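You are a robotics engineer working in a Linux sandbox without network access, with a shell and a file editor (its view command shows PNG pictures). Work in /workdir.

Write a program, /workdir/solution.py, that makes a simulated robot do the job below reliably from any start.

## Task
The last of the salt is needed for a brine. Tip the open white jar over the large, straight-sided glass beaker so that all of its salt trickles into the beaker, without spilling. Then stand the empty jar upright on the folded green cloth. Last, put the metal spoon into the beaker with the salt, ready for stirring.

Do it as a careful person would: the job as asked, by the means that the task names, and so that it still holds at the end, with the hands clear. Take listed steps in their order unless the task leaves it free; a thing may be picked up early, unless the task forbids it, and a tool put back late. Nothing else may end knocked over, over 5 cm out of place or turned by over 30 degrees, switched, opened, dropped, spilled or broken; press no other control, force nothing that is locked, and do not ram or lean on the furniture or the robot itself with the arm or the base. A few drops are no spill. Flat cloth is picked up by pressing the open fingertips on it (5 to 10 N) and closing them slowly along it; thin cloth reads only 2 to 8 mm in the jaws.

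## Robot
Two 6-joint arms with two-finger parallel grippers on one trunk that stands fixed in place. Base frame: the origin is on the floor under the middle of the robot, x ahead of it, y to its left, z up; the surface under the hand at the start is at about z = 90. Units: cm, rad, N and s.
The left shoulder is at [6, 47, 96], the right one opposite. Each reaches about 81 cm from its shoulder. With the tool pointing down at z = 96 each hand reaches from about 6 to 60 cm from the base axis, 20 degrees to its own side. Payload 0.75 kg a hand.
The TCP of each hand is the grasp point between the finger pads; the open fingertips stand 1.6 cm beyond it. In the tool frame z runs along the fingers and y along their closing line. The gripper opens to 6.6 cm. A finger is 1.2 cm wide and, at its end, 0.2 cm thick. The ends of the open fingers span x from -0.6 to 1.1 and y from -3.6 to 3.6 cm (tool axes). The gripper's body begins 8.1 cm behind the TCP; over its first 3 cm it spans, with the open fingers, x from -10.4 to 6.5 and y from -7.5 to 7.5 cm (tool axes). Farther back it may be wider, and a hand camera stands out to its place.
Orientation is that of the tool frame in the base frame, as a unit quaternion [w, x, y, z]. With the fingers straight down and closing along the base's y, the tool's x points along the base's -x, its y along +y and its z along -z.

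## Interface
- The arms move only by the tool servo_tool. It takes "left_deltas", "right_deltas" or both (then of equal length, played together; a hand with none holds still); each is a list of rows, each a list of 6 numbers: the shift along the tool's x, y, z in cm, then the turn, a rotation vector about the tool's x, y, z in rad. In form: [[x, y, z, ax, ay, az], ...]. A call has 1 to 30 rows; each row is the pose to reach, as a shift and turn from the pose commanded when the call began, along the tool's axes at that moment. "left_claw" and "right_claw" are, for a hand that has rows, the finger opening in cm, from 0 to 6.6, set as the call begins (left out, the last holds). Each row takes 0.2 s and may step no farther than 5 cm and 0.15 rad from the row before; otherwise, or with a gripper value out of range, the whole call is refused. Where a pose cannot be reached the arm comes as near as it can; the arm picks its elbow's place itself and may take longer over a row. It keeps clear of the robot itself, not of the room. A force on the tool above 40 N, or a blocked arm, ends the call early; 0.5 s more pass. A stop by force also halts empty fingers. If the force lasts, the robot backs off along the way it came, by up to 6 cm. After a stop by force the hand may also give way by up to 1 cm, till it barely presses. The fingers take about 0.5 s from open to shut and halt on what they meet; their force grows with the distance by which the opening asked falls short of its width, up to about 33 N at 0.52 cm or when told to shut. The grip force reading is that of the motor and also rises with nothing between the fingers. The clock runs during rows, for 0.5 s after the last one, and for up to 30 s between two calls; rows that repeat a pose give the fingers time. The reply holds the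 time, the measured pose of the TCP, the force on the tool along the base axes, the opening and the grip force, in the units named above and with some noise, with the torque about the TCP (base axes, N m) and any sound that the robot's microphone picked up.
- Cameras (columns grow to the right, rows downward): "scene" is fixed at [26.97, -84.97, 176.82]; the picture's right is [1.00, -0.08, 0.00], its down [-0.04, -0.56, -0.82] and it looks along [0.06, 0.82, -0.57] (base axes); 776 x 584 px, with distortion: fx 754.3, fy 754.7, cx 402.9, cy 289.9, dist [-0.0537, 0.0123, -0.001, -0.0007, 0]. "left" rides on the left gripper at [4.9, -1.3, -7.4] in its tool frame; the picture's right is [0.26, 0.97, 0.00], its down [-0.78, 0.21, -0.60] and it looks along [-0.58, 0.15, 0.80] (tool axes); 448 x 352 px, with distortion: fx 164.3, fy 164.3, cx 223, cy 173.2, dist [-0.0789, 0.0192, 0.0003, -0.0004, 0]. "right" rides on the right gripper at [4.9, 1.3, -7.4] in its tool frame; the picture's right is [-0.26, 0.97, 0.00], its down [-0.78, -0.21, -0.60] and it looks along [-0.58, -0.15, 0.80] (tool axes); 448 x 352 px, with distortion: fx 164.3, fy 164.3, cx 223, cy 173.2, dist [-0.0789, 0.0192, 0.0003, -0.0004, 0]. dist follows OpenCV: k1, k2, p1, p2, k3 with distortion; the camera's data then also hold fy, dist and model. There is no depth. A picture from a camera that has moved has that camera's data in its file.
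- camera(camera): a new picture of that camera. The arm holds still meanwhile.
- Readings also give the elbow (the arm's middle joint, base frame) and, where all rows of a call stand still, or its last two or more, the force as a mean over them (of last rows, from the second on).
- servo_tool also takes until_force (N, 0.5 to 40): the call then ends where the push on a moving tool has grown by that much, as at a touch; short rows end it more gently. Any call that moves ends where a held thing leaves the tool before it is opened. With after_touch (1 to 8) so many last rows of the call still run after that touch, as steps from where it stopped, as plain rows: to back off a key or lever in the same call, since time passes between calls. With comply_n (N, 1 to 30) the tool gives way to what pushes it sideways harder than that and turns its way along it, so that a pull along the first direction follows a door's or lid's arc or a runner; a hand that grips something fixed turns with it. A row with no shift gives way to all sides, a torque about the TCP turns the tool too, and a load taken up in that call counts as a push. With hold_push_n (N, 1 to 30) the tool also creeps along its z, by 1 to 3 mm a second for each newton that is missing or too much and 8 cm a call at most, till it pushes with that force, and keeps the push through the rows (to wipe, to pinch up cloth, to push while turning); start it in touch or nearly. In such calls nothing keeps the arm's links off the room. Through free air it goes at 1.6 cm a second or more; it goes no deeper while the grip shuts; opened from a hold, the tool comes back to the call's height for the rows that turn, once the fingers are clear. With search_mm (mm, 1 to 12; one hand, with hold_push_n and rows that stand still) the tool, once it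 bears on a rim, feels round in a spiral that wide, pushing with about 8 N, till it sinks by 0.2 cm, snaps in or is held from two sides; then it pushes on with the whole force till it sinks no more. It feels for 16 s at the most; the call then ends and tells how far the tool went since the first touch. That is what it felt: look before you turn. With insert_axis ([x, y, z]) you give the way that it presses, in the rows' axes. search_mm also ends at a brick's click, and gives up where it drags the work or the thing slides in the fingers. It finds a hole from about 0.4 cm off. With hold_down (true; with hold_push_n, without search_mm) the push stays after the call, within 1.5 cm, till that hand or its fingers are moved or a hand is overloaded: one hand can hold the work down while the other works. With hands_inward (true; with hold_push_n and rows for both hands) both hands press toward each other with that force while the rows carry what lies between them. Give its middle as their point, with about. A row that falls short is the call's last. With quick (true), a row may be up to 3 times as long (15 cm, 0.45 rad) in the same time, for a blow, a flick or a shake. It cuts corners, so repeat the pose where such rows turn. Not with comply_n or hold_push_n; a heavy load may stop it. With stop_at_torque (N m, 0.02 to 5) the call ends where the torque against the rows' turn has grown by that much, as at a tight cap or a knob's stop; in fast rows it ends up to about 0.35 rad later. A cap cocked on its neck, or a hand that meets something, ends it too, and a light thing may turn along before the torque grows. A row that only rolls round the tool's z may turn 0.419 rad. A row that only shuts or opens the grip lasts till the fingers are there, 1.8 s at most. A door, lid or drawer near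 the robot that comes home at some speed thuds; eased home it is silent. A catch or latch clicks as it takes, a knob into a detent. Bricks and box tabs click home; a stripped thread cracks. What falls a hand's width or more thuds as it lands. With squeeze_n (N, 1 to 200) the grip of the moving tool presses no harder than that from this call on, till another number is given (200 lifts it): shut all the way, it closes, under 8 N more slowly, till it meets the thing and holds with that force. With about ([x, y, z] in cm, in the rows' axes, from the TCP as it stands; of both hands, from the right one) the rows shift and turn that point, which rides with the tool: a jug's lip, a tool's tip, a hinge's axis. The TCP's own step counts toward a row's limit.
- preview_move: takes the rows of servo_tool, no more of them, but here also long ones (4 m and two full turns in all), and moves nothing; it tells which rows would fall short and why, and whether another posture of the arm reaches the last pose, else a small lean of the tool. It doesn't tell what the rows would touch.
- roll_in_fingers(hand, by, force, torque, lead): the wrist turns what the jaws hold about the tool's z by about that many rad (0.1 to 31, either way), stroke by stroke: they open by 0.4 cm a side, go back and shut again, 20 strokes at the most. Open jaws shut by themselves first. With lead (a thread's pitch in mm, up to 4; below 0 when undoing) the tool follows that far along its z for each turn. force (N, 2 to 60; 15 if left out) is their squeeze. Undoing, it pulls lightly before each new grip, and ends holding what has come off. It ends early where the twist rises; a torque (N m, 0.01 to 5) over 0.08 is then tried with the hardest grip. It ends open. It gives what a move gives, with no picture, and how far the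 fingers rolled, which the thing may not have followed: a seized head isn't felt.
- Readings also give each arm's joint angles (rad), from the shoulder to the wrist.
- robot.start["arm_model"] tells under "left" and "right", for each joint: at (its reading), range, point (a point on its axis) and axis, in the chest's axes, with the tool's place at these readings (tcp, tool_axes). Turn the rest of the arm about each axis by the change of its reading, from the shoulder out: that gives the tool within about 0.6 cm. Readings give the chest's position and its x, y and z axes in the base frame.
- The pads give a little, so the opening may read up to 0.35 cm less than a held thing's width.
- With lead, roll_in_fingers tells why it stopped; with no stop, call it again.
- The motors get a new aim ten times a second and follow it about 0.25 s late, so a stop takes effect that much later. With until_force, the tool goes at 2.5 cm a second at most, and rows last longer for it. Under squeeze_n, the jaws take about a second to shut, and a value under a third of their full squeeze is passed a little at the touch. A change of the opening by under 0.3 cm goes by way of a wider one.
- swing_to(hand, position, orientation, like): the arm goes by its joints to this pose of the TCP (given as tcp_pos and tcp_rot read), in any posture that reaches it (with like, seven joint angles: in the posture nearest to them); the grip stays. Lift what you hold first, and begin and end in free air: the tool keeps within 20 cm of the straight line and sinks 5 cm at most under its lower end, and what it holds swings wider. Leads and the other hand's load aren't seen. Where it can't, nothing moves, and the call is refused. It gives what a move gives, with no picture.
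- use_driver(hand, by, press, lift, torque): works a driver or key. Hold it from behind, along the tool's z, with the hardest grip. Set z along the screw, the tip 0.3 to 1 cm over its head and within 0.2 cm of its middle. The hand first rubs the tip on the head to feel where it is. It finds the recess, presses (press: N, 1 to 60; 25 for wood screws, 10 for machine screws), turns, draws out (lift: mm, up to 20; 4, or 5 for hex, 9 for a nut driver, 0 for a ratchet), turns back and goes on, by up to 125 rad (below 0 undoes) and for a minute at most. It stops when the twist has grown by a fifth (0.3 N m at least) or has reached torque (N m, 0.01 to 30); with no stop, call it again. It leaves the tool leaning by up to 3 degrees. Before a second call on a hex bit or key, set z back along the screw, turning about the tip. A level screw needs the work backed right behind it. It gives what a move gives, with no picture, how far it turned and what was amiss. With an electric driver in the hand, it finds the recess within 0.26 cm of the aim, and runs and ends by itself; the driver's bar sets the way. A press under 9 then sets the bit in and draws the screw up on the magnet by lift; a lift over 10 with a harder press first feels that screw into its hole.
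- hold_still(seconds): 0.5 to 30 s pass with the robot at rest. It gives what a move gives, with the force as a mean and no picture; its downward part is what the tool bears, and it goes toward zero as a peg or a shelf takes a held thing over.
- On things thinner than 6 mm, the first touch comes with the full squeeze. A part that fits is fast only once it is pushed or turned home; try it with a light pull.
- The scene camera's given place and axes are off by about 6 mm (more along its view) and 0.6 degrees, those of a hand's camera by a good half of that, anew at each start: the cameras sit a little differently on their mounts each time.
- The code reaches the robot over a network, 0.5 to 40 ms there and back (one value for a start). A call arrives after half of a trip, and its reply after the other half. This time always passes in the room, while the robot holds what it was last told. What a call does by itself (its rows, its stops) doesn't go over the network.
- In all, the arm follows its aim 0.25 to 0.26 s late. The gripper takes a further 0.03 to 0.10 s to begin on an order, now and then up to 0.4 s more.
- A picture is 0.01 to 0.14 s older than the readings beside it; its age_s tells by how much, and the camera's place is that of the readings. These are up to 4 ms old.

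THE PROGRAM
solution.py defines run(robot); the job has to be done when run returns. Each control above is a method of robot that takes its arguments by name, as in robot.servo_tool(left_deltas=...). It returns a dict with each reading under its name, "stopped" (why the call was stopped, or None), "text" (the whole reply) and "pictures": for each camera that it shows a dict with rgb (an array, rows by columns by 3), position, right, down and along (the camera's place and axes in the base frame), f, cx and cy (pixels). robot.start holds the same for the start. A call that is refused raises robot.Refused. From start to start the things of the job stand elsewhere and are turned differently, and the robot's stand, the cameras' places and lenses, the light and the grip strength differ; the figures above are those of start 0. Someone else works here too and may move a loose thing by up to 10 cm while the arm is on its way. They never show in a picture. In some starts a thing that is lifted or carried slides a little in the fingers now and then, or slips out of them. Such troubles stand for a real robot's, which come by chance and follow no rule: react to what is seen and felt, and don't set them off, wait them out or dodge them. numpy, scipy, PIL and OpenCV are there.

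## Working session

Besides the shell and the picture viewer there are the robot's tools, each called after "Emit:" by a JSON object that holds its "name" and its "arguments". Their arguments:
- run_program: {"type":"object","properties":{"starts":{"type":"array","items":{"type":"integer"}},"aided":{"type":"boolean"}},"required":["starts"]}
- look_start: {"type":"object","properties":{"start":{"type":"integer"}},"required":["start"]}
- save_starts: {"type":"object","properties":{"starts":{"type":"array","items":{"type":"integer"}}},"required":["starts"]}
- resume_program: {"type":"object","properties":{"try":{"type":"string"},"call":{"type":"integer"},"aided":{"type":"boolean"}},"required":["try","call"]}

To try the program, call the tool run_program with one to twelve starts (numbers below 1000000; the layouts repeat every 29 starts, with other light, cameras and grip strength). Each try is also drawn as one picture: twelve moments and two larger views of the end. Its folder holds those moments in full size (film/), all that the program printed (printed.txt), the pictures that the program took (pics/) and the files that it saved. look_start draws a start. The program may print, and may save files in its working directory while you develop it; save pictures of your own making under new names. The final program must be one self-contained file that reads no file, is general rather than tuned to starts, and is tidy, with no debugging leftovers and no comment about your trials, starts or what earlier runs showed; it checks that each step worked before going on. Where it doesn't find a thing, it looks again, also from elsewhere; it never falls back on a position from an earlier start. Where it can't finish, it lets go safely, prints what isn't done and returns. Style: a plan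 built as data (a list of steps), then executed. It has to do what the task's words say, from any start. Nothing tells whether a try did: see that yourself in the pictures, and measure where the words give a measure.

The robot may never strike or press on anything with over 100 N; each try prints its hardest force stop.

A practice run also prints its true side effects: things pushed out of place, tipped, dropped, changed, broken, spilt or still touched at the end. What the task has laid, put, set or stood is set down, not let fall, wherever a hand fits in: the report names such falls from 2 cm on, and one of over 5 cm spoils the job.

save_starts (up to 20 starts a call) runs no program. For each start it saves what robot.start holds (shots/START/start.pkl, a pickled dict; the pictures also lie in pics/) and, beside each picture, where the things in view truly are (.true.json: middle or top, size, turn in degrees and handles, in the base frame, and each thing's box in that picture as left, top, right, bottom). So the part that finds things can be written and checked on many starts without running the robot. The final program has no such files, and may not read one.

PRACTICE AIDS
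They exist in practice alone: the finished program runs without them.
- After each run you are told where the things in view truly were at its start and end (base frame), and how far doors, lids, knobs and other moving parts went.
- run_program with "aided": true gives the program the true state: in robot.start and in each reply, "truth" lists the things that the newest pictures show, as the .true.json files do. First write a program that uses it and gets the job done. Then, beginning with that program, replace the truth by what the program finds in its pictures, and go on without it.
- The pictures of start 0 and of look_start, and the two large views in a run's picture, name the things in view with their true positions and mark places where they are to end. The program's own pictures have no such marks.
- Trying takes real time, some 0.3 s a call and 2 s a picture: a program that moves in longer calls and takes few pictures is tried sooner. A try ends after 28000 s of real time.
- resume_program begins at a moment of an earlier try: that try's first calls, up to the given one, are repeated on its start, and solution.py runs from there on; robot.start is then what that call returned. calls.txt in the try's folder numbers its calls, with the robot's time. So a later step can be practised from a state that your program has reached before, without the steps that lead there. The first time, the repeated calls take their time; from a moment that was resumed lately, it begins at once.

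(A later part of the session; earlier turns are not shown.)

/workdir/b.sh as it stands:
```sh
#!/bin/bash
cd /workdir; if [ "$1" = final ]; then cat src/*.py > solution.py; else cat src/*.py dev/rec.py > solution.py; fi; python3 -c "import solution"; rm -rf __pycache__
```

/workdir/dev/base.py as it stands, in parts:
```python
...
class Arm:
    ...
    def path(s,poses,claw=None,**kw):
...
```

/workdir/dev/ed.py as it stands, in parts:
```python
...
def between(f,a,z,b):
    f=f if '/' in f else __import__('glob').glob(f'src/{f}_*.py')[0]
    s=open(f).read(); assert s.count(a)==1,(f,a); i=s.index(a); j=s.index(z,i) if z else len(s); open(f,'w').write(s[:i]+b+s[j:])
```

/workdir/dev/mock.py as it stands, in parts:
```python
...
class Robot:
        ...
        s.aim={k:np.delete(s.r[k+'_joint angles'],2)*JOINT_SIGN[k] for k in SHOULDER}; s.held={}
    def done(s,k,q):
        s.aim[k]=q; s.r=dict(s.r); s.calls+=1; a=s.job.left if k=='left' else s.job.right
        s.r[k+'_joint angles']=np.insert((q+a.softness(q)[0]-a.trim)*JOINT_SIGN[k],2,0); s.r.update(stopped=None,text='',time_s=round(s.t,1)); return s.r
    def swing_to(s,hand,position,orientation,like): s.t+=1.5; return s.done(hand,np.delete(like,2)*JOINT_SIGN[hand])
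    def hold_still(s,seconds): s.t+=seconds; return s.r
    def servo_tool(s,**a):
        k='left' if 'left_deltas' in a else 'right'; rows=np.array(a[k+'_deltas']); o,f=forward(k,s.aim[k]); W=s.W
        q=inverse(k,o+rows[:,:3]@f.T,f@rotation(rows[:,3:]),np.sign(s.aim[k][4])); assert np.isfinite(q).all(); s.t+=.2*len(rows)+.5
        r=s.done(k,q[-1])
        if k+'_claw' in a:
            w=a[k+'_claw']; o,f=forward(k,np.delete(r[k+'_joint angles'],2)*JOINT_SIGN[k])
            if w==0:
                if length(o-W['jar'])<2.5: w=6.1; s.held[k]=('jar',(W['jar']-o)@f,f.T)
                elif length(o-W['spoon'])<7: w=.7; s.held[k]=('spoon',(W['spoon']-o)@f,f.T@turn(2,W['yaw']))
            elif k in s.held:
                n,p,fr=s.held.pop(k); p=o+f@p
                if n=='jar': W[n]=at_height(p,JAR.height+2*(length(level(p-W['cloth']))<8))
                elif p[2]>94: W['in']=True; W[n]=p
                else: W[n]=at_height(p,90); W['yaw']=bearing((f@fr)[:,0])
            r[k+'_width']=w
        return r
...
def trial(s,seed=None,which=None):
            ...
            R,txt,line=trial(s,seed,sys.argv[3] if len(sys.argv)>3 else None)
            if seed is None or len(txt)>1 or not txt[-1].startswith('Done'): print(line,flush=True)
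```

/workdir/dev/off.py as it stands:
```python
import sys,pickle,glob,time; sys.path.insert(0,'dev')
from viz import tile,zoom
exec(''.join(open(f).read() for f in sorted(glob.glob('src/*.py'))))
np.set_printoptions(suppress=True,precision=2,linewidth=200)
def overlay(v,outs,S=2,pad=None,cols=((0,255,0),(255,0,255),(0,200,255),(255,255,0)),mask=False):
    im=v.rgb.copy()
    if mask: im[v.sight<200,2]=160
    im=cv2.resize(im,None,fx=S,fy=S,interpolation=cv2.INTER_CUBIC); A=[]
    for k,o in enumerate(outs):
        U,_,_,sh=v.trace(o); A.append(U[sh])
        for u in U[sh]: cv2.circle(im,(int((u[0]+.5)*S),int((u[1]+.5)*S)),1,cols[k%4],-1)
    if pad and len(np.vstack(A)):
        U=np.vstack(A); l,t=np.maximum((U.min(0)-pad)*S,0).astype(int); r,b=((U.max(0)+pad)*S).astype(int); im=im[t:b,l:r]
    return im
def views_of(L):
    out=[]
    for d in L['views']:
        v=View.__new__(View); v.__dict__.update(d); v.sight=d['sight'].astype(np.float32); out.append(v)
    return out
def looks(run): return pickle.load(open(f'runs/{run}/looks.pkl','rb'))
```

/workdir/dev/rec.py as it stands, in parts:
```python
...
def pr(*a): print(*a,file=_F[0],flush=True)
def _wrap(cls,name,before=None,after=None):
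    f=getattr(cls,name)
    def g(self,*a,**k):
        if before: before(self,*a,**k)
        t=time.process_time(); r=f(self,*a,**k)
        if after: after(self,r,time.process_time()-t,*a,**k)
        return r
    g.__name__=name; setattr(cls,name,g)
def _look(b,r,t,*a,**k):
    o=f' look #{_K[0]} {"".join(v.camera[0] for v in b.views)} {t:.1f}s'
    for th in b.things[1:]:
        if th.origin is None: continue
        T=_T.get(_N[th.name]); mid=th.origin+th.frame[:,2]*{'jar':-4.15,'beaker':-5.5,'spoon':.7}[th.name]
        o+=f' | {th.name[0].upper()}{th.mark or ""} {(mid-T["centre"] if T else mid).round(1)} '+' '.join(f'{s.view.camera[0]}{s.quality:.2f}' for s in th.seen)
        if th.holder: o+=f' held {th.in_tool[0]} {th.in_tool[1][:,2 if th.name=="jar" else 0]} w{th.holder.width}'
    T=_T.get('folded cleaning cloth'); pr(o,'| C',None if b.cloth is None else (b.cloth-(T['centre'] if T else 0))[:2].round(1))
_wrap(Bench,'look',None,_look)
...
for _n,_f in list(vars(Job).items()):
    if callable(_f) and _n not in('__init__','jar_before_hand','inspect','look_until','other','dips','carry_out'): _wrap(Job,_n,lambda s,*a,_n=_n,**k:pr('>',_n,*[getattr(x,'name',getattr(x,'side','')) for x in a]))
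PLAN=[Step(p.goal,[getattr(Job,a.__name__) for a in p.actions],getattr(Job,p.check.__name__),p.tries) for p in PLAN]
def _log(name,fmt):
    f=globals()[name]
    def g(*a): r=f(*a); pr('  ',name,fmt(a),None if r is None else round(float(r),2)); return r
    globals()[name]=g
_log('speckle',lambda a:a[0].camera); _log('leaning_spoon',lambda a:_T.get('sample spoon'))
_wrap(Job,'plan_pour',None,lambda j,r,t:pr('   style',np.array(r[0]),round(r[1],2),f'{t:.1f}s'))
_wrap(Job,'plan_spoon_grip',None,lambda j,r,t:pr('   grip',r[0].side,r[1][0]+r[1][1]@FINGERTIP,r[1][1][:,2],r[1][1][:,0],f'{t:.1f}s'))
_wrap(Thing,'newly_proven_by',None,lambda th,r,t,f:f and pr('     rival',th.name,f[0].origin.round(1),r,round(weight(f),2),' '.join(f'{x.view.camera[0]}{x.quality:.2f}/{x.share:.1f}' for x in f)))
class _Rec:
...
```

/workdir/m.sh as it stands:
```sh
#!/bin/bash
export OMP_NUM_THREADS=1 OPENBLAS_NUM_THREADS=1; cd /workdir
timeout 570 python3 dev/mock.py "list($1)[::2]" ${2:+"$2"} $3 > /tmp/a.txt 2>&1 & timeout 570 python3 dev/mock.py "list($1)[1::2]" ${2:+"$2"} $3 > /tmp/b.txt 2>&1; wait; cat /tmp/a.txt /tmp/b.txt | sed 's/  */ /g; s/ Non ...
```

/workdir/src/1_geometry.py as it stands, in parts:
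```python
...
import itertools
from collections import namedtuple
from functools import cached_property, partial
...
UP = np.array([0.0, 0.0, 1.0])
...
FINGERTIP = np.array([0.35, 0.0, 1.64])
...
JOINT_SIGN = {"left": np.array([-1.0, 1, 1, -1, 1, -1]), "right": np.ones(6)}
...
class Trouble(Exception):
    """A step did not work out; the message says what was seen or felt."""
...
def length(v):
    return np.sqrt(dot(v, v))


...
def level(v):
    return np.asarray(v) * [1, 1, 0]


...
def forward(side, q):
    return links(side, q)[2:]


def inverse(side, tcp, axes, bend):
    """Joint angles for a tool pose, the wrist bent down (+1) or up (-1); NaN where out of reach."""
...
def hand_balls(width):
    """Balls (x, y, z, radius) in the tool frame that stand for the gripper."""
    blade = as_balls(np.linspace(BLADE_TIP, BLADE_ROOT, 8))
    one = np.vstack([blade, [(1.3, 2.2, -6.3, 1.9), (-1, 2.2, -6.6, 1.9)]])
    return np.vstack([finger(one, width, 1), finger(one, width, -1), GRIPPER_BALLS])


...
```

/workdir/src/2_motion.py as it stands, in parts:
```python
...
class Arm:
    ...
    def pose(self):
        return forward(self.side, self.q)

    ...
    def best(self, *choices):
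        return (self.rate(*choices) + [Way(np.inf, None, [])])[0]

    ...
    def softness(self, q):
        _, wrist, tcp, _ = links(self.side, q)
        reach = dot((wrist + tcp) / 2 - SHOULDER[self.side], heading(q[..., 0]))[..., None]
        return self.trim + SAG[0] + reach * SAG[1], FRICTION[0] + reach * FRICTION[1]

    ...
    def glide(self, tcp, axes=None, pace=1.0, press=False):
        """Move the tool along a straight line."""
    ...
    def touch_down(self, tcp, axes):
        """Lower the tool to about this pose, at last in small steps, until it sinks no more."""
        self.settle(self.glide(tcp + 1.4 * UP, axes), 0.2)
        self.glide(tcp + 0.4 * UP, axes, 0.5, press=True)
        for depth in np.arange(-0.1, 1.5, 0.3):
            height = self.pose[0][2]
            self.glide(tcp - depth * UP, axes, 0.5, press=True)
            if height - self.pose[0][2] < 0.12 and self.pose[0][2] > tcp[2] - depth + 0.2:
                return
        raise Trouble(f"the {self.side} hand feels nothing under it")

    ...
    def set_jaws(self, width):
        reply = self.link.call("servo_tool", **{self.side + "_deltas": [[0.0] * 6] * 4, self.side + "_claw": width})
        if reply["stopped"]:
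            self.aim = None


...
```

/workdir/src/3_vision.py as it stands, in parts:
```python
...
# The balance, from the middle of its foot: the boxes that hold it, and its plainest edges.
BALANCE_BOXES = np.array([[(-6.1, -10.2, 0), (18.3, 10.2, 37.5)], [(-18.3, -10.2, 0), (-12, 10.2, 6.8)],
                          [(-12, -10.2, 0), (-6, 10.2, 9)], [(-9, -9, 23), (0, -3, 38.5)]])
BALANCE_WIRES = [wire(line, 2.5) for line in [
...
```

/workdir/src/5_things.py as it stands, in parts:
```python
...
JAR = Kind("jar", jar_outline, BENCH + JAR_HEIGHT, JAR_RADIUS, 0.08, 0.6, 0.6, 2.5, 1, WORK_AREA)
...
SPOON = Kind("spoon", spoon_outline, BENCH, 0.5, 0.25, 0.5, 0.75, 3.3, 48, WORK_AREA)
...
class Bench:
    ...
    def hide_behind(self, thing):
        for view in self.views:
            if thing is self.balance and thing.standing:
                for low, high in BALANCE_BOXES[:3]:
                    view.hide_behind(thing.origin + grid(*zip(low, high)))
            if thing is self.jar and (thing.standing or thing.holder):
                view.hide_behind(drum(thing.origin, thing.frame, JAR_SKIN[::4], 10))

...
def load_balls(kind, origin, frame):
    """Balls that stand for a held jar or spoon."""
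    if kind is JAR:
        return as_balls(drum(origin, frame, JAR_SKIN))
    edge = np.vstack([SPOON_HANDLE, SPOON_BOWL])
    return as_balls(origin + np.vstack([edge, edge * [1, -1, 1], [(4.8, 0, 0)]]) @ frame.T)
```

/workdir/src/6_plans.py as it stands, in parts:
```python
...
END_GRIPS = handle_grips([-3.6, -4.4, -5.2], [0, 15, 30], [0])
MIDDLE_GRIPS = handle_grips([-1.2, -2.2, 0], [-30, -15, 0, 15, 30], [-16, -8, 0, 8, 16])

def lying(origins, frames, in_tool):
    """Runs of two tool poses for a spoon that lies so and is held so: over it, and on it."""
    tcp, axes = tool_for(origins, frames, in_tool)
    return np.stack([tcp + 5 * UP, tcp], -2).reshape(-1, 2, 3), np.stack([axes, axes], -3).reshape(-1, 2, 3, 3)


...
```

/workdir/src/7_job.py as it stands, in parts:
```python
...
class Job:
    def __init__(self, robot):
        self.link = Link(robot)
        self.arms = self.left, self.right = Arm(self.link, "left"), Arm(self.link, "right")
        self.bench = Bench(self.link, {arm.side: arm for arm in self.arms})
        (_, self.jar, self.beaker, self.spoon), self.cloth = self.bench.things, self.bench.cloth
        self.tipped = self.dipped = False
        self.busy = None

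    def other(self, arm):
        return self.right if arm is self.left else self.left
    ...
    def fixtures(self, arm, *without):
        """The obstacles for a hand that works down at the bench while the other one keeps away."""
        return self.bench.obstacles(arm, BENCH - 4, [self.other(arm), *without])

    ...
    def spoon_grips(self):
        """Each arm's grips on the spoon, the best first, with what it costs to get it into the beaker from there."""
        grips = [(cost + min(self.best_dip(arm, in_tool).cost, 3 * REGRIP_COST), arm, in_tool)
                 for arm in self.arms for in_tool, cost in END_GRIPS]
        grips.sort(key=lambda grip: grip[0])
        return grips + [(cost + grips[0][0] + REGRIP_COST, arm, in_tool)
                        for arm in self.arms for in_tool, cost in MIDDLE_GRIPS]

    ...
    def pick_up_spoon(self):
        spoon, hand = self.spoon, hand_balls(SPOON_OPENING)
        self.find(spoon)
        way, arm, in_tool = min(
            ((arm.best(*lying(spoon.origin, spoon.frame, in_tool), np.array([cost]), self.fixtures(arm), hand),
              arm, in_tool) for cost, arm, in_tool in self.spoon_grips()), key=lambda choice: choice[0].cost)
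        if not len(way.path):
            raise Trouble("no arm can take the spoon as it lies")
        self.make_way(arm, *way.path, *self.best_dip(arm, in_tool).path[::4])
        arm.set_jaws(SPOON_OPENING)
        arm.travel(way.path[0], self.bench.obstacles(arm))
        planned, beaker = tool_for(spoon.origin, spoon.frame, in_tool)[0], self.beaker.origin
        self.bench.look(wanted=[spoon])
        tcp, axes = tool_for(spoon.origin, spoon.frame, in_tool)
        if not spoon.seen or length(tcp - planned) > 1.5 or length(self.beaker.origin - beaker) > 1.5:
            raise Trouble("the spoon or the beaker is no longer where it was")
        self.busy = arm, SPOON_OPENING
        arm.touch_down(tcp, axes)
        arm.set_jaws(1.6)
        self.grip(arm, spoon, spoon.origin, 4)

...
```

```bash
cd /workdir; python3 - <<'E'
import sys; sys.path.insert(0,'dev'); from ed import *
sub('2','''until it sinks no more."""''','''until it sinks no more; returns the aim."""''')
sub('2',''' - depth + 0.2:
                return
''',''' - depth + 0.2:
                return tcp - depth * UP
''')
sub('7','''        arm.touch_down(tcp, axes)
        arm.set_jaws(1.6)
''','''        self.attempts[arm, id(in_tool)] += 1
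        pressed = arm.touch_down(tcp, axes)
        arm.set_jaws(1.6)
        arm.glide(pressed - abs(axes[2, 1]) * UP, axes, 0.5, press=True)
''')
sub('7','''        self.busy = None

    def other''','''        self.busy, self.attempts = None, Counter()

    def other''')
sub('1',"from collections import namedtuple","from collections import Counter, namedtuple")
between('7',"        way, arm, in_tool = min(","        if not len(way.path):\n            raise Trouble(\"no arm",'''        choices = []
        for cost, arm, in_tool in self.spoon_grips():
            cost = np.array([cost + 3 * self.attempts[arm, id(in_tool)]])
            way = arm.best(*lying(spoon.origin, spoon.frame, in_tool), cost, self.fixtures(arm), hand)
            choices.append((way, arm, in_tool))
        way, arm, in_tool = min(choices, key=lambda choice: choice[0].cost)
''')
sub('6',"[-1.2, -2.2, 0], [-30, -15, 0, 15, 30], [-16, -8, 0, 8, 16]","[-1.2, -2.4, 0], range(-30, 31, 15), range(-24, 25, 8)")
sub('3','''BALANCE_BOXES = np.array([[(-6.1, -10.2, 0), (18.3, 10.2, 37.5)], [(-18.3, -10.2, 0), (-12, 10.2, 6.8)],
                          [(-12, -10.2, 0), (-6, 10.2, 9)], [(-9, -9, 23), (0, -3, 38.5)]])''','''BALANCE_BOXES = np.array([[(-6.1, -10.2, 0), (18.3, 10.2, 37.5)], [(-18.3, -10.2, 0), (-14, 10.2, 6)],
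                          [(-14, -10.2, 0), (-10, 10.2, 7.4)], [(-10, -10.2, 0), (-6, 10.2, 9)],
                          [(-9, -9, 23), (0, -3, 38.5)]])''')
sub('5',"BALANCE_BOXES[:3]","BALANCE_BOXES[:-1]")
between('dev/mock.py',"    def done(s,k,q):","    def swing_to",'''    def done(s,k,qs):
        qs=np.reshape(qs,(-1,6)); s.aim[k]=qs[-1]; s.r=dict(s.r); s.calls+=1; a=s.job.left if k=='left' else s.job.right
        q=np.delete(s.r[k+'_joint angles'],2)*JOINT_SIGN[k]
        for x,sg,fr in zip(qs,*a.softness(qs)): q=np.clip(q,x+sg-a.trim-fr,x+sg-a.trim+fr)
        o,f=forward(k,q); n=s.held.get(k); P=hand_balls(s.r[k+'_width'])[:,:3]
        if n: P=np.vstack([P,load_balls(JAR if n[0]=='jar' else SPOON,*n[1:])[:,:3]])
        pen=90+2*(length(level(o-s.W['cloth']))<8)-(o+P@f.T)[:,2].min()
        if pen>0: q=inverse(k,o+pen*UP,f,np.sign(q[4]))
        s.r[k+'_joint angles']=np.insert(q*JOINT_SIGN[k],2,0); s.r.update(stopped=None,text='',time_s=round(s.t,1)); return s.r
''')
sub('dev/mock.py',"s.done(k,q[-1])","s.done(k,q)")
sub('dev/mock.py',"if seed is None or len(txt)>1","if len(txt)>1")
sub('dev/rec.py',"None if b.cloth is None else (b.cloth-(T['centre'] if T else 0))[:2].round(1))","b.cloth.seen and (b.cloth.origin-(T['centre'] if T else 0))[:2].round(1),'L',b.lid.seen and b.lid.origin[:2].round())")
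sub('dev/rec.py',"_log('leaning_spoon',lambda a:_T.get('sample spoon'))","_log('leaning_handle',lambda a:a[0].camera)")
between('dev/rec.py',"_wrap(Job,'plan_pour'","_wrap(Thing,",'''_wrap(Job,'best_pour',None,lambda j,r,t,a,i:pr('   style',a.side,round(r[0],1),r[1]))
''')
sub('dev/rec.py',"'other','dips','carry_out'","'other','dips','carry_out','best_dip','best_pour','fixtures','neck_grips','set_downs','cloth_side','nearest_free_arm','free_places','spoon_grips'")
sub('dev/rec.py',"""f' held {th.in_tool[0]} {th.in_tool[1][:,2 if th.name=="jar" else 0]}""","""f' held {th.in_tool[0] if th.name=="jar" else (FINGERTIP-th.in_tool[0])@th.in_tool[1]} {th.in_tool[1][:,2 if th.name=="jar" else 0]}""")
E
./m.sh 'range(29)' '[None,1]'; ./b.sh
```

```text
16 t195 cpu9 lJ P6:20/0.0 rS -1.2/-0/-8 dipinf rS -5.2/30/-0 dip3 ["the right arm can't follow that path."] Done: th
16 1 jar->[47. 23.] t196 cpu10 lJ P6:20/0.0 rS -1.2/-0/-8 dipinf rS -5.2/30/-0 dip3 ["the right arm can't follow that path."] Done: th
13 1 beaker->[39. -5.] t130 cpu44 lJ P1:30/0.0 rS -1.2/0/-8 dipinf ['the right arm has no clear way there.'] Not done
```

```bash
cd /workdir; cat > dev/t.py <<'E'
import sys,traceback; __name__='x'; exec(open('dev/mock.py').read())
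_i=Trouble.__init__; N=[0]
def ini(s,*a):
    _i(s,*a); N[0]+=1
    if N[0]<4: print(a,[f'{f.name}' for f in traceback.extract_stack()[4:-1]],J[0].right.q,J[0].right.pose[0],J[0].left.pose[0])
Trouble.__init__=ini; J=[0]; _j=Job.__init__
def ji(j,r): _j(j,r); J[0]=j
Job.__init__=ji
trial(16); N[0]=0; trial(13,1)
E
python3 dev/t.py
```

```text
(no output)
```

```bash
cd /workdir && ls && wc -l src/* dev/* && cat src/1_geometry.py src/2_motion.py
```

```text
b.sh
crop.py
dev
m.sh
o.sh
pics
runs
shots
solution.py
src
start0
tab.py
   180 src/1_geometry.py
   291 src/2_motion.py
   297 src/3_vision.py
   113 src/4_calibration.py
   298 src/5_things.py
   120 src/6_plans.py
   498 src/7_job.py
    38 dev/base.py
    15 dev/e1.py
    16 dev/e2.py
    26 dev/e3.py
    62 dev/e4.py
    27 dev/e5.py
     6 dev/ed.py
    43 dev/err.pkl
    54 dev/fingerfit.py
    43 dev/k.py
    10 dev/kin.py
    94 dev/mock.py
    20 dev/off.py
    52 dev/rec.py
    23 dev/replay.py
    26 dev/sag.py
    17 dev/sag2.py
    11 dev/sh.py
     9 dev/t.py
    44 dev/t1.py
    15 dev/t2.py
    18 dev/t3.py
    15 dev/t4.py
     8 dev/t5.py
    25 dev/t6.py
    11 dev/t7.py
     2 dev/tmp_run.py
   132 dev/vis0.py
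    48 dev/viz.py
  2707 total
"""Pour the jar's salt into the glass beaker, stand the jar on the cloth, put the spoon in the beaker.

Things are found by fitting their outlines to the pictures. The same pictures calibrate the arms'
joints and the cameras, and every move is checked against a model of the arms and the bench.
Lengths are in cm and angles in rad, in the base frame unless said otherwise.
"""
import contextlib
import itertools
from collections import Counter, namedtuple
from functools import cached_property, partial

import cv2
import numpy as np
from scipy.ndimage import map_coordinates, maximum_filter
from scipy.spatial.transform import Rotation

UP = np.array([0.0, 0.0, 1.0])
DEG = np.pi / 180
BENCH = 90.0
WORK_AREA = ((22.0, 80.0), (-40.0, 60.0))

JAR_HEIGHT, JAR_RADIUS, NECK_RADIUS, MOUTH_RADIUS = 8.3, 4.0, 3.1, 2.8
BEAKER_HEIGHT, BEAKER_RADIUS, RIM_RADIUS = 11.1, 4.0, 4.2
LID_HEIGHT, LID_RADIUS = 1.5, 3.4
CLOTH_HEIGHT, CLOTH_HALF = 2.0, 8.0
SPOON_HALF = 7.0

OPEN = 6.6
FINGERTIP = np.array([0.35, 0.0, 1.64])
SHOULDER = {"left": np.array([6.0, 47.0, 96.0]), "right": np.array([6.0, -47.0, 96.0])}
JOINT_SIGN = {"left": np.array([-1.0, 1, 1, -1, 1, -1]), "right": np.ones(6)}
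UPPER_ARM, UPPER_LEAN, FOREARM, HAND = 30.585, 0.19595, 30.0, 19.97
TOOL_IN_WRIST = np.array([[0.0, 0, 1], [0, 1, 0], [-1, 0, 0]])


class Trouble(Exception):
    """A step did not work out; the message says what was seen or felt."""


class NoRoute(Trouble):
    """An arm can't get to a posture from where it is."""


# ---------------------------------------------------------------- geometry

def unit(v):
    v = np.asarray(v, float)
    return v / (length(v)[..., None] + 1e-12)


def length(v):
    return np.sqrt(dot(v, v))


def dot(a, b):
    return np.einsum("...i,...i->...", a, b)


def level(v):
    return np.asarray(v) * [1, 1, 0]


def heading(yaw):
    return np.stack([np.cos(yaw), np.sin(yaw), np.zeros(np.shape(yaw))], -1)


def bearing(v):
    return np.arctan2(v[..., 1], v[..., 0])


def at_height(xy, z):
    xy = np.asarray(xy, float)[..., :2]
    return np.concatenate([xy, np.full(xy.shape[:-1] + (1,), z)], -1)


def grid(*ranges):
    """Every combination of the given values, one in each row."""
    return np.stack(np.meshgrid(*ranges, indexing="ij"), -1).reshape(-1, len(ranges)).astype(float)


def turn(axis, angle):
    """Rotation matrices about the x (0), y (1) or z (2) axis."""
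    i, j = (axis + 1) % 3, (axis + 2) % 3
    m = np.zeros(np.shape(angle) + (3, 3))
    m[..., axis, axis] = 1
    m[..., i, i] = m[..., j, j] = np.cos(angle)
    m[..., j, i] = np.sin(angle)
    m[..., i, j] = -np.sin(angle)
    return m


def rotation(vector):
    return Rotation.from_rotvec(vector).as_matrix()


def rotation_vector(matrix):
    return Rotation.from_matrix(matrix).as_rotvec()


def transposed(m):
    return np.swapaxes(m, -1, -2)


def pointing(yaw, pitch, roll=0.0):
    """Tool axes for fingers that point along yaw, pitch below the level; unrolled, the camera is under."""
    return turn(2, yaw) @ turn(1, pitch) @ turn(0, roll) @ TOOL_IN_WRIST


# ---------------------------------------------------------------- the arm's shape

def links(side, q):
    """Elbow, wrist, TCP and tool axes at the six joint angles q."""
    waist = turn(2, q[..., 0])
    elbow = SHOULDER[side] + UPPER_ARM * (waist @ turn(1, q[..., 1] + UPPER_LEAN))[..., 2]
    forearm = waist @ turn(1, q[..., 1] + q[..., 2] - np.pi / 2)
    wrist = elbow + FOREARM * forearm[..., 0]
    axes = forearm @ turn(0, q[..., 3]) @ turn(1, q[..., 4]) @ turn(0, q[..., 5]) @ TOOL_IN_WRIST
    return elbow, wrist, wrist + HAND * axes[..., 2], axes


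def forward(side, q):
    return links(side, q)[2:]


def inverse(side, tcp, axes, bend):
    """Joint angles for a tool pose, the wrist bent down (+1) or up (-1); NaN where out of reach."""
    wrist = tcp - HAND * axes[..., 2] - SHOULDER[side]
    span = length(wrist)
    with np.errstate(invalid="ignore"):
        lift = np.arccos((UPPER_ARM ** 2 + span ** 2 - FOREARM ** 2) / (2 * UPPER_ARM * span))
        fold = np.arccos((span ** 2 - UPPER_ARM ** 2 - FOREARM ** 2) / (2 * UPPER_ARM * FOREARM))
    waist = bearing(wrist)
    shoulder = np.arccos(wrist[..., 2] / span) - lift - UPPER_LEAN
    elbow = fold + UPPER_LEAN
    m = transposed(turn(2, waist) @ turn(1, shoulder + elbow - np.pi / 2)) @ axes @ TOOL_IN_WRIST.T
    return np.stack([waist, shoulder, elbow,
                     np.arctan2(bend * m[..., 1, 0], -bend * m[..., 2, 0]),
                     bend * np.arccos(np.clip(m[..., 0, 0], -1, 1)),
                     np.arctan2(bend * m[..., 0, 1], bend * m[..., 0, 2])], -1)


def finger(points, width, sign):
    """Points of one finger in the tool frame, from their places relative to the jaw's half opening."""
    points = np.array(points, float)
    points[..., 1] = sign * (points[..., 1] + width / 2)
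    return points


BLADE_TIP = [(0.85, 0, 1.64), (-0.14, 0, 1.64), (0.85, 0.3, 1.64), (-0.14, 0.3, 1.64)]
BLADE_ROOT = [(2.1, 0.7, -5.6), (-2.8, 0.7, -5.6), (2.3, 3.3, -5.6), (-2.8, 3.3, -5.6)]
KNUCKLE = grid([-2.3, 3.1], [0.7, 3.9], [-4.4, -8.1])
GRIPPER_BALLS = np.vstack([
    grid([-1.5, 1.5], np.linspace(-5.8, 5.8, 5), [-10.1], [2.3]),
    grid([0], [0], [-14, -17, -20], [3.6]),
    [(-5, 0, -13, 1.8), (-8.2, 0, -11.3, 3.1), (5.2, 1.3, -8.6, 1.5), (5.2, -1.3, -8.6, 1.5)]])
UPPER_BALLS = np.array([(12, 3.5), (17, 3.5), (22, 3.5), (26, 3.5), (30, 4.0)])
FOREARM_BALLS = np.array([(0, 5.5), (4.5, 5.5), (9, 3.8), (13.5, 3), (18, 3.5), (22, 4.5), (26, 4.5)])


def hand_balls(width):
    """Balls (x, y, z, radius) in the tool frame that stand for the gripper."""
    blade = as_balls(np.linspace(BLADE_TIP, BLADE_ROOT, 8))
    one = np.vstack([blade, [(1.3, 2.2, -6.3, 1.9), (-1, 2.2, -6.6, 1.9)]])
    return np.vstack([finger(one, width, 1), finger(one, width, -1), GRIPPER_BALLS])


def as_balls(points, radius=0.0):
    points = np.reshape(points, (-1, 3))
    return np.c_[points, np.full(len(points), radius)]


def body_balls(side, q, tool_balls):
    """Middles and radii of the balls of a whole arm, for each row of joint angles."""
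    elbow, wrist, tcp, axes = links(side, q)
    beam = (turn(2, q[..., 0]) @ turn(1, q[..., 1]))[..., None, :, 2]
    upper = SHOULDER[side] + UPPER_BALLS[:, :1] * beam
    lower = elbow[..., None, :] + FOREARM_BALLS[:, :1] * unit(wrist - elbow)[..., None, :]
    tool = tcp[..., None, :] + tool_balls[:, :3] @ transposed(axes)
    radii = np.r_[UPPER_BALLS[:, 1], FOREARM_BALLS[:, 1], tool_balls[:, 3]]
    return np.concatenate([upper, lower, tool], -2), radii


# ---------------------------------------------------------------- moving an arm

JOINT_LOW = np.array([-2.9, -1.75, 0.3, -2.97, -1.77, -2.97])
JOINT_HIGH = np.array([2.9, 1.17, 2.9, 2.97, 2.13, 2.97])
STRAIGHT_WRIST = 0.13
# How far each joint sags and how far friction holds it back: a fixed part, and a part for each cm of reach.
SAG = np.array([[0, -7, 7, 0, 2, 0], [0, 0.64, 0, 0, 0, 0]]) / 1000
FRICTION = np.array([[3, 7, 8, 4, 5, 3], [0, 0.27, 0, 0, 0, 0]]) / 1000
JOINT_LEVER = np.array([50, 50, 40, 15, 20, 8])
AMPLE_ROOM, LEAST_ROOM = 3.0, 0.6


def box(low, high):
    """An obstacle, given as the function that tells how far points are from it."""
    middle, half = np.add(low, high) / 2, np.subtract(high, low) / 2

    def distance(points):
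        out = np.abs(points - middle) - half
        return length(np.maximum(out, 0)) + np.minimum(out.max(-1), 0)
    return distance


def tube(top, inner, outer):
    """An upright round obstacle that reaches down from the middle of its top."""
    def distance(points):
        off = np.hypot(points[..., 0] - top[0], points[..., 1] - top[1])
        aside, above = np.maximum(off - outer, inner - off), points[..., 2] - top[2]
        return np.hypot(np.maximum(aside, 0), np.maximum(above, 0)) + np.minimum(np.maximum(aside, above), 0)
    return distance


def rod(start, end, radius):
    def distance(points):
        share = np.clip(dot(points - start, end - start) / dot(end - start, end - start), 0, 1)
        return length(points - start - share[..., None] * (end - start)) - radius
    return distance


def ground(height):
    return lambda points: points[..., 2] - height


def crowding(room):
    """What it costs to pass obstacles with so little room."""
    return np.where(room < LEAST_ROOM, np.inf, 2 * np.clip(AMPLE_ROOM - room, 0, AMPLE_ROOM) ** 2)


Way = namedtuple("Way", "cost number path")


class Arm:
    """One arm. Its poses are true ones: the joint readings plus the offsets that the pictures reveal."""

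    def __init__(self, link, side):
        self.link, self.side = link, side
        self.offsets, self.trim = np.zeros(6), np.zeros(6)
        self.aim = None
        self.load = np.zeros((0, 4))

    @property
    def reading(self):
        return np.delete(self.link.reply[self.side + "_joint angles"], 2) * JOINT_SIGN[self.side]

    @property
    def q(self):
        return self.reading + self.offsets

    @property
    def pose(self):
        return forward(self.side, self.q)

    @property
    def width(self):
        return self.link.reply[self.side + "_width"]

    @property
    def balls(self):
        return np.vstack([hand_balls(self.width), self.load])

    def as_obstacles(self, q=None):
        elbow, wrist, tcp, axes = links(self.side, self.q if q is None else q)
        palm = tcp - 10.5 * axes[:, 2]
        return [rod(elbow, wrist, 6), rod(wrist, tcp, 6), rod(palm, palm - 3 * axes[:, 0], 10)]

    # ---- planning

    def allows(self, q):
        return np.all((q - self.offsets > JOINT_LOW) & (q - self.offsets < JOINT_HIGH), -1)

    def room(self, q, obstacles, balls=None):
        """The least distance between the arm and the obstacles, for each row of joint angles."""
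        balls = self.balls if balls is None else balls
        rows, least = q.reshape(-1, 6), []
        for part in np.array_split(rows, len(rows) // 500 + 1):
            middles, radii = body_balls(self.side, part, balls)
            least.append(np.min([(distance(middles) - radii).min(-1) for distance in obstacles], 0))
        return np.concatenate(least).reshape(q.shape[:-1])

    def ways(self, tcp, axes):
        """For candidate runs of poses: which ones the arm can follow, by what joint paths, at what cost."""
        q = np.concatenate([inverse(self.side, tcp, axes, bend) for bend in (1, -1)])
        bent = np.minimum(np.abs(q[..., 4]), np.sign(q[..., 4]) * (q[..., 4] - self.offsets[4])).min(1)
        smooth = np.all(np.abs(np.diff(q, axis=1)) < 1.2, (1, 2))
        able = np.flatnonzero(self.allows(q).all(1) & smooth & (bent > STRAIGHT_WRIST + 0.05))
        spare = np.minimum(q[able] - self.offsets - JOINT_LOW, JOINT_HIGH - q[able] + self.offsets)
        cost = 15 * np.maximum(0.4 - bent[able], 0) + 20 * np.maximum(0.3 - spare.min(1), 0).sum(-1)
        return able % len(tcp), q[able], cost

    def rate(self, tcp, axes, cost, obstacles, balls=None):
        """The ways that pass the obstacles, the best one first."""
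        index, q, strain = self.ways(tcp, axes)
        total = (cost[index] + strain + crowding(self.room(q, obstacles, balls).min(1))
                 + 0.02 * length((q[:, 0] - self.q) * JOINT_LEVER))
        return [Way(total[k], index[k], q[k]) for k in np.argsort(total)[:np.isfinite(total).sum()]]

    def best(self, *choices):
        return (self.rate(*choices) + [Way(np.inf, None, [])])[0]

    def joint_path(self, tcp, axes):
        """Joint angles for a run of poses, with the wrist bent as it is now."""
        path = inverse(self.side, tcp, axes, np.sign(self.q[4]))
        if not np.all(np.abs(np.diff(path, axis=0)) < 1.3):
            raise Trouble(f"the {self.side} arm can't follow that path")
        return path

    def stops_near(self, q):
        """Postures above, behind and beside q for a route to pass through."""
        tcp, axes = forward(self.side, q)
        up, back, swing = grid([0, 4, 9, 16, 24], [0, 6, 13, 22], [0, -0.2, 0.2]).T
        moved = tcp + up[:, None] * UP - back[:, None] * heading(q[0])
        stops = inverse(self.side, moved, axes, np.sign(q[4]))
        stops[:, 0] += swing
        return np.vstack([q, stops[1:][self.allows(stops[1:])]])

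    def route(self, goal, obstacles, upright=None):
        """The shortest clear joint path found; upright is a tool direction that has to keep pointing up."""
        ends = np.array([self.q, goal])
        end_room = self.room(ends, obstacles)

        def clear(a, b, steps):
            q = np.linspace(a, b, steps, axis=-2)
            away = length((q[..., None, :] - ends) * JOINT_LEVER)
            need = np.minimum((end_room - 0.2 + 0.08 * away).min(-1), AMPLE_ROOM)
            good = self.room(q, obstacles) > need
            if upright is not None:
                good &= (forward(self.side, q)[1] @ upright)[..., 2] > np.cos(35 * DEG)
            return good.all(-1)

        if clear(ends[0], ends[1], 60):
            return ends[1:]
        first, last = (stops[clear(stops[0], stops, 12)] for stops in map(self.stops_near, ends))
        routes = np.array([(ends[0], a, b, goal) for a in first for b in last]).reshape(-1, 4, 6)
        routes = routes[np.argsort(length(np.diff(routes, axis=1) * JOINT_LEVER).sum(1))]
        for batch in np.array_split(routes, len(routes) // 40 + 1):
            for route in batch[clear(batch[:, 1], batch[:, 2], 9)]:
                if clear(route[1], route[2], 60):
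                    return route[1:]
        raise NoRoute(f"the {self.side} arm finds no clear route")

    # ---- moving

    def strides(self, path, pace, turn_pace):
        """How many rows each step of a joint path needs."""
        tcp, axes = forward(self.side, path)
        turned = length(rotation_vector(transposed(axes[:-1]) @ axes[1:]))
        return np.max([length(np.diff(tcp, axis=0)) / pace, turned / turn_pace,
                       np.abs(np.diff(path, axis=0)).max(1) / (1.5 * turn_pace)], 0) + 1e-9

    def softness(self, q):
        _, wrist, tcp, _ = links(self.side, q)
        reach = dot((wrist + tcp) / 2 - SHOULDER[self.side], heading(q[..., 0]))[..., None]
        return self.trim + SAG[0] + reach * SAG[1], FRICTION[0] + reach * FRICTION[1]

    def follow(self, path, pace=3.0, turn_pace=0.11, press=False):
        """Go along a joint path, the aim led ahead by what sag and friction take away; to press, the lead stays."""
        corners = np.vstack([self.q, path])
        fine = resample(corners, np.arange(len(corners)), np.linspace(0, len(corners) - 1, 20 * len(corners)))
        clock = np.r_[0, np.cumsum(self.strides(fine, pace, turn_pace))]
        rows = np.arange(int(clock[-1]) + 3)
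        speed = np.minimum(np.minimum(rows, rows[::-1]) + 1, 3)
        path = resample(fine, clock, np.r_[0, np.cumsum(speed)] / speed.sum() * clock[-1])
        lead = itertools.accumulate(np.diff(path, axis=0), initial=np.zeros(6),
                                    func=lambda led, step: np.clip(led + 900 * step, -1, 1))
        sag, friction = self.softness(path)
        rest = path - self.offsets - sag
        aims = rest + friction * list(lead)
        self.play(np.vstack([aims[1:], aims[-1], aims[-1] if press else rest[-1]]))

    def travel(self, goal, obstacles, upright=None):
        self.trim = np.zeros(6)
        self.follow(self.route(goal, obstacles, upright), pace=2.2 if len(self.load) else 3.2)

    def begin(self, tcp, axes, cost, near, on_the_way, upright=None, balls=None):
        """Travel to the start of the best run of poses that passes the near obstacles; returns its number."""
        for way in self.rate(tcp, axes, cost, near, balls)[:5]:
            with contextlib.suppress(NoRoute):
                self.travel(way.path[0], on_the_way, upright)
                return way.number
        raise NoRoute(f"the {self.side} arm has no clear way there")

    def glide(self, tcp, axes=None, pace=1.0, press=False):
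        """Move the tool along a straight line."""
        here, now = self.pose
        share = np.linspace(0, 1, 9)[:, None]
        change = np.zeros(3) if axes is None else rotation_vector(now.T @ axes)
        path = self.joint_path(here + share * (tcp - here), now @ rotation(share * change))
        self.follow(path[1:], pace, 0.07, press)
        return path[-1]

    def touch_down(self, tcp, axes):
        """Lower the tool to about this pose, at last in small steps, until it sinks no more; returns the aim."""
        self.settle(self.glide(tcp + 1.4 * UP, axes), 0.2)
        self.glide(tcp + 0.4 * UP, axes, 0.5, press=True)
        for depth in np.arange(-0.1, 1.5, 0.3):
            height = self.pose[0][2]
            self.glide(tcp - depth * UP, axes, 0.5, press=True)
            if height - self.pose[0][2] < 0.12 and self.pose[0][2] > tcp[2] - depth + 0.2:
                return tcp - depth * UP
        raise Trouble(f"the {self.side} hand feels nothing under it")

    def settle(self, goal, tolerance):
        """Take out what the soft joints have left of a move through free air."""
        for _ in range(3):
            if length(forward(self.side, goal)[0] - self.pose[0]) < tolerance:
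                return
            self.trim = np.clip(self.trim + 0.6 * (self.q - goal), -0.015, 0.015)
            self.follow(goal)

    def play(self, aims):
        """Send joint aims as rows of tool poses. Rows can't pass a straight wrist, so a swing does that."""
        if self.aim is None:
            self.swing(self.reading - self.softness(self.q)[0])
        for bend, run in itertools.groupby(aims, wrist_bend):
            if bend:
                run = np.array(list(run))
                if bend != wrist_bend(self.aim):
                    self.swing(run[0])
                run = np.vstack([self.aim, run])
                parts = np.ceil(self.strides(run, 4.5, 0.14)).astype(int)
                rows = np.vstack([np.linspace(a, b, n + 1)[1:] for a, b, n in zip(run, run[1:], parts)])
                for chunk in np.array_split(rows, (len(rows) + 29) // 30):
                    self.send(chunk)

    def send(self, aims):
        (origin, frame), (tcp, axes) = forward(self.side, self.aim), forward(self.side, aims)
        rows = np.c_[(tcp - origin) @ frame, rotation_vector(frame.T @ axes)]
        self.arrive(aims[-1], self.link.call("servo_tool", **{self.side + "_deltas": rows.tolist()}))

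    def swing(self, aim):
        tcp, axes = forward(self.side, aim)
        self.arrive(aim, self.link.call("swing_to", hand=self.side, position=tcp.tolist(),
                                        orientation=np.roll(Rotation.from_matrix(axes).as_quat(), 1).tolist(),
                                        like=np.insert(aim * JOINT_SIGN[self.side], 2, 0).tolist()))

    def arrive(self, aim, reply):
        self.aim = aim
        if reply["stopped"] or "out of reach" in reply["text"] or np.abs(self.reading - aim).max() > 0.25:
            self.aim = None
            raise Trouble(f"the {self.side} arm did not get there: {reply['stopped'] or 'it fell short'}")

    def set_jaws(self, width):
        reply = self.link.call("servo_tool", **{self.side + "_deltas": [[0.0] * 6] * 4, self.side + "_claw": width})
        if reply["stopped"]:
            self.aim = None


def wrist_bend(q):
    return np.sign(q[4]) * (abs(q[4]) > STRAIGHT_WRIST)


def resample(path, clock, times):
    return np.stack([np.interp(times, clock, column) for column in path.T], 1)


class Link:
    """The line to the robot; it keeps the newest readings."""

    def __init__(self, robot):
        self.robot, self.reply = robot, robot.start

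    def call(self, control, **arguments):
        try:
            self.reply = getattr(self.robot, control)(**arguments)
        except self.robot.Refused as refusal:
            raise Trouble(f"{control} was refused: {refusal}") from refusal
        return self.reply

    def picture(self, camera):
        return self.robot.camera(camera=camera)["pictures"][camera]
```

```bash
cd /workdir && cat src/6_plans.py
```

```text
# ---------------------------------------------------------------- tool poses for each part of the job

CAMERA, SIGHT = np.array([4.9, 0, -7.4]), unit([-0.25, 0, 1])
GRIP_PITCH, GRIP_DEPTH, GRIP_DROP = 9 * DEG, 0.7, 0.7
APPROACH = [(7.5, 2.5), (3.0, 0.0), (0.0, 0.0)]
TILTS = np.arange(20, 171, 10) * DEG
LIP_SETBACK = 1.5
SPOON_OPENING = 2.8


def apply(axes, vectors):
    return np.einsum("...ij,...j->...i", axes, vectors)


def tool_for(origin, frame, in_tool):
    """The tool pose that gives a held thing this pose."""
    axes = frame @ transposed(in_tool[1])
    return origin - apply(axes, in_tool[0]), axes


def laden_hand(kind, in_tool):
    """Balls for a hand that holds a thing or lets go of it. The spoon may touch what it is put into."""
    width, give = (OPEN, 0) if kind is JAR else (SPOON_OPENING, 0.7)
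    return np.vstack([hand_balls(width), load_balls(kind, *in_tool) - [0, 0, 0, give]])


def viewpoints(target, yaw, pitch, far, blockers):
    """Tool poses from which the hand's camera sees the target, and what each costs."""
    choice = grid(np.arange(-90, 91, 15) * DEG, np.arange(-20, 41, 10) * DEG, [-5, 0, 6, 13])
    axes = pointing(yaw + choice[:, 0], pitch + choice[:, 1])
    eyes = target - (far + choice[:, 2:]) * (axes @ SIGHT)
    line = np.linspace(target, eyes, 9, axis=1)[:, 2:]
    gap = np.min([(distance(line) / length(line - target)).min(1) for distance in blockers], 0)
    cost = length(choice * [8, 12, 0.35]) + 60 * np.clip(0.15 - gap, 0, 0.3)
    return (eyes - axes @ CAMERA)[:, None], axes[:, None], cost


def neck_grip(top, yaw, back=0.0, rise=0.0):
    """The tool pose with the fingertips on either side of the jar's neck, or so far back and above."""
    axes = pointing(yaw, GRIP_PITCH)
    return top + (rise - GRIP_DROP) * UP + (GRIP_DEPTH - back) * heading(yaw) - axes @ FINGERTIP, axes


JAR_IN_TOOL = -neck_grip(np.zeros(3), 0.0)[0] @ pointing(0.0, GRIP_PITCH), pointing(0.0, GRIP_PITCH).T


def facing_frame(axis):
    """The frame of a held jar, in the tool's axes, whose x points the way of the fingers."""
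    side = unit(np.cross(axis, UP))
    return np.stack([np.cross(side, axis), side, axis], 1)


def standing(spot, in_tool, yaw, back=0.0, rise=0.0):
    """The tool pose that has the held jar upright on a spot, or so far back and above."""
    return tool_for(spot + (JAR_HEIGHT + rise) * UP - back * heading(yaw), turn(2, yaw),
                    (in_tool[0], facing_frame(in_tool[1][:, 2])))


def from_all_sides(arm, place, pose, stages):
    """Headings for a hand at a place, and the runs of poses and costs that go with them."""
    aside = np.arange(-120, 121, 7.5) * DEG
    yaws = bearing(place - SHOULDER[arm.side]) + aside
    tcp, axes = (np.stack(part, 1) for part in zip(*(pose(yaws, *stage) for stage in stages)))
    return yaws, (tcp, axes, 2 * np.abs(aside))


def pouring(in_tool, way, lead, short):
    """Tool poses for TILTS, about a beaker whose rim's middle is the origin, as low as there is room.

    The jar rolls to the given side; lead turns its lowest lip ahead of the lower finger, and short
    keeps the stream that much to the arm's side of the middle.
    """
    frames = (turn(1, np.arcsin(np.sin(TILTS) * np.sin(lead)))
              @ turn(0, way * np.arctan2(np.sin(TILTS) * np.cos(lead), np.cos(TILTS))))
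    axis = frames[..., 2]
    top = -LIP_SETBACK * unit(level(axis)) - [short, 0, 0] - MOUTH_RADIUS * unit(axis * axis[:, 2:] - UP)
    tcp, axes = tool_for(top, frames, (in_tool[0], facing_frame(in_tool[1][:, 2])))
    heights, balls = np.arange(1.5, 14, 0.25), laden_hand(JAR, in_tool)
    middles = tcp[:, None] + balls[:, :3] @ transposed(axes) + heights[:, None, None, None] * UP
    beaker, floor = tube(np.zeros(3), BEAKER_RADIUS - 0.8, RIM_RADIUS + 0.8), ground(LID_HEIGHT - BEAKER_HEIGHT)
    tight = (np.minimum(beaker(middles), floor(middles)) - balls[:, 3]).min(-1) < 1.5
    return tcp + np.where(tight, heights[:, None], heights[0]).max(0)[:, None] * UP, axes


def turned_about(origin, yaw, tcp, axes):
    spin = turn(2, yaw)[..., None, :, :]
    return origin + apply(spin, tcp), spin @ axes


def handle_grips(alongs, leans, skews):
    """Ways to hold the lying spoon by its handle: its poses in the tool, and what each costs."""
    along, lean, skew, flip = grid(alongs, np.multiply(leans, DEG), np.multiply(skews, DEG), [0, np.pi]).T
    frames = transposed(turn(0, skew) @ pointing(0.0, np.pi / 2 - lean, flip))
    tips = np.stack([along, 0 * along, 0.5 * np.abs(np.sin(lean)) + 1.7 * np.abs(np.sin(skew))], 1)
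    cost = 2 * np.abs(along - alongs[0]) + 12 * (lean - 0.3) ** 2 + 40 * skew ** 2
    return list(zip(zip(FINGERTIP - apply(frames, tips), frames), cost))


# The handle's end lies flat on the bench and needs level fingertips; its arched middle forgives more.
END_GRIPS = handle_grips([-3.6, -4.4, -5.2], [0, 15, 30], [0])
MIDDLE_GRIPS = handle_grips([-1.2, -2.4, 0], range(-30, 31, 15), range(-24, 25, 8))


def lying(origins, frames, in_tool):
    """Runs of two tool poses for a spoon that lies so and is held so: over it, and on it."""
    tcp, axes = tool_for(origins, frames, in_tool)
    return np.stack([tcp + 5 * UP, tcp], -2).reshape(-1, 2, 3), np.stack([axes, axes], -3).reshape(-1, 2, 3, 3)


def spoon_dips(rim):
    """Runs of spoon poses from over the beaker down into it, bowl first, and what each costs."""
    yaw, lean, skew, gap = grid(np.arange(0, 360, 15) * DEG, np.arange(-24, 25, 12) * DEG,
                                np.array([-14, 0, 14]) * DEG, [0.3, 1.2]).T
    frames = turn(2, yaw) @ turn(0, skew) @ turn(1, np.pi / 2 + lean)
    deepest = rim + (0.5 + gap - BEAKER_HEIGHT)[:, None] * UP + 4.6 * level(frames[..., 0])
    tips = np.linspace(rim + 2.5 * UP, deepest, 5, axis=1)
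    cost = 3 * gap + 40 * np.maximum(np.hypot(lean, 1.4 * skew) - 0.3, 0)
    return tips - (frames @ SPOON_BOWL[-1])[:, None], np.repeat(frames[:, None], 5, 1), cost
```

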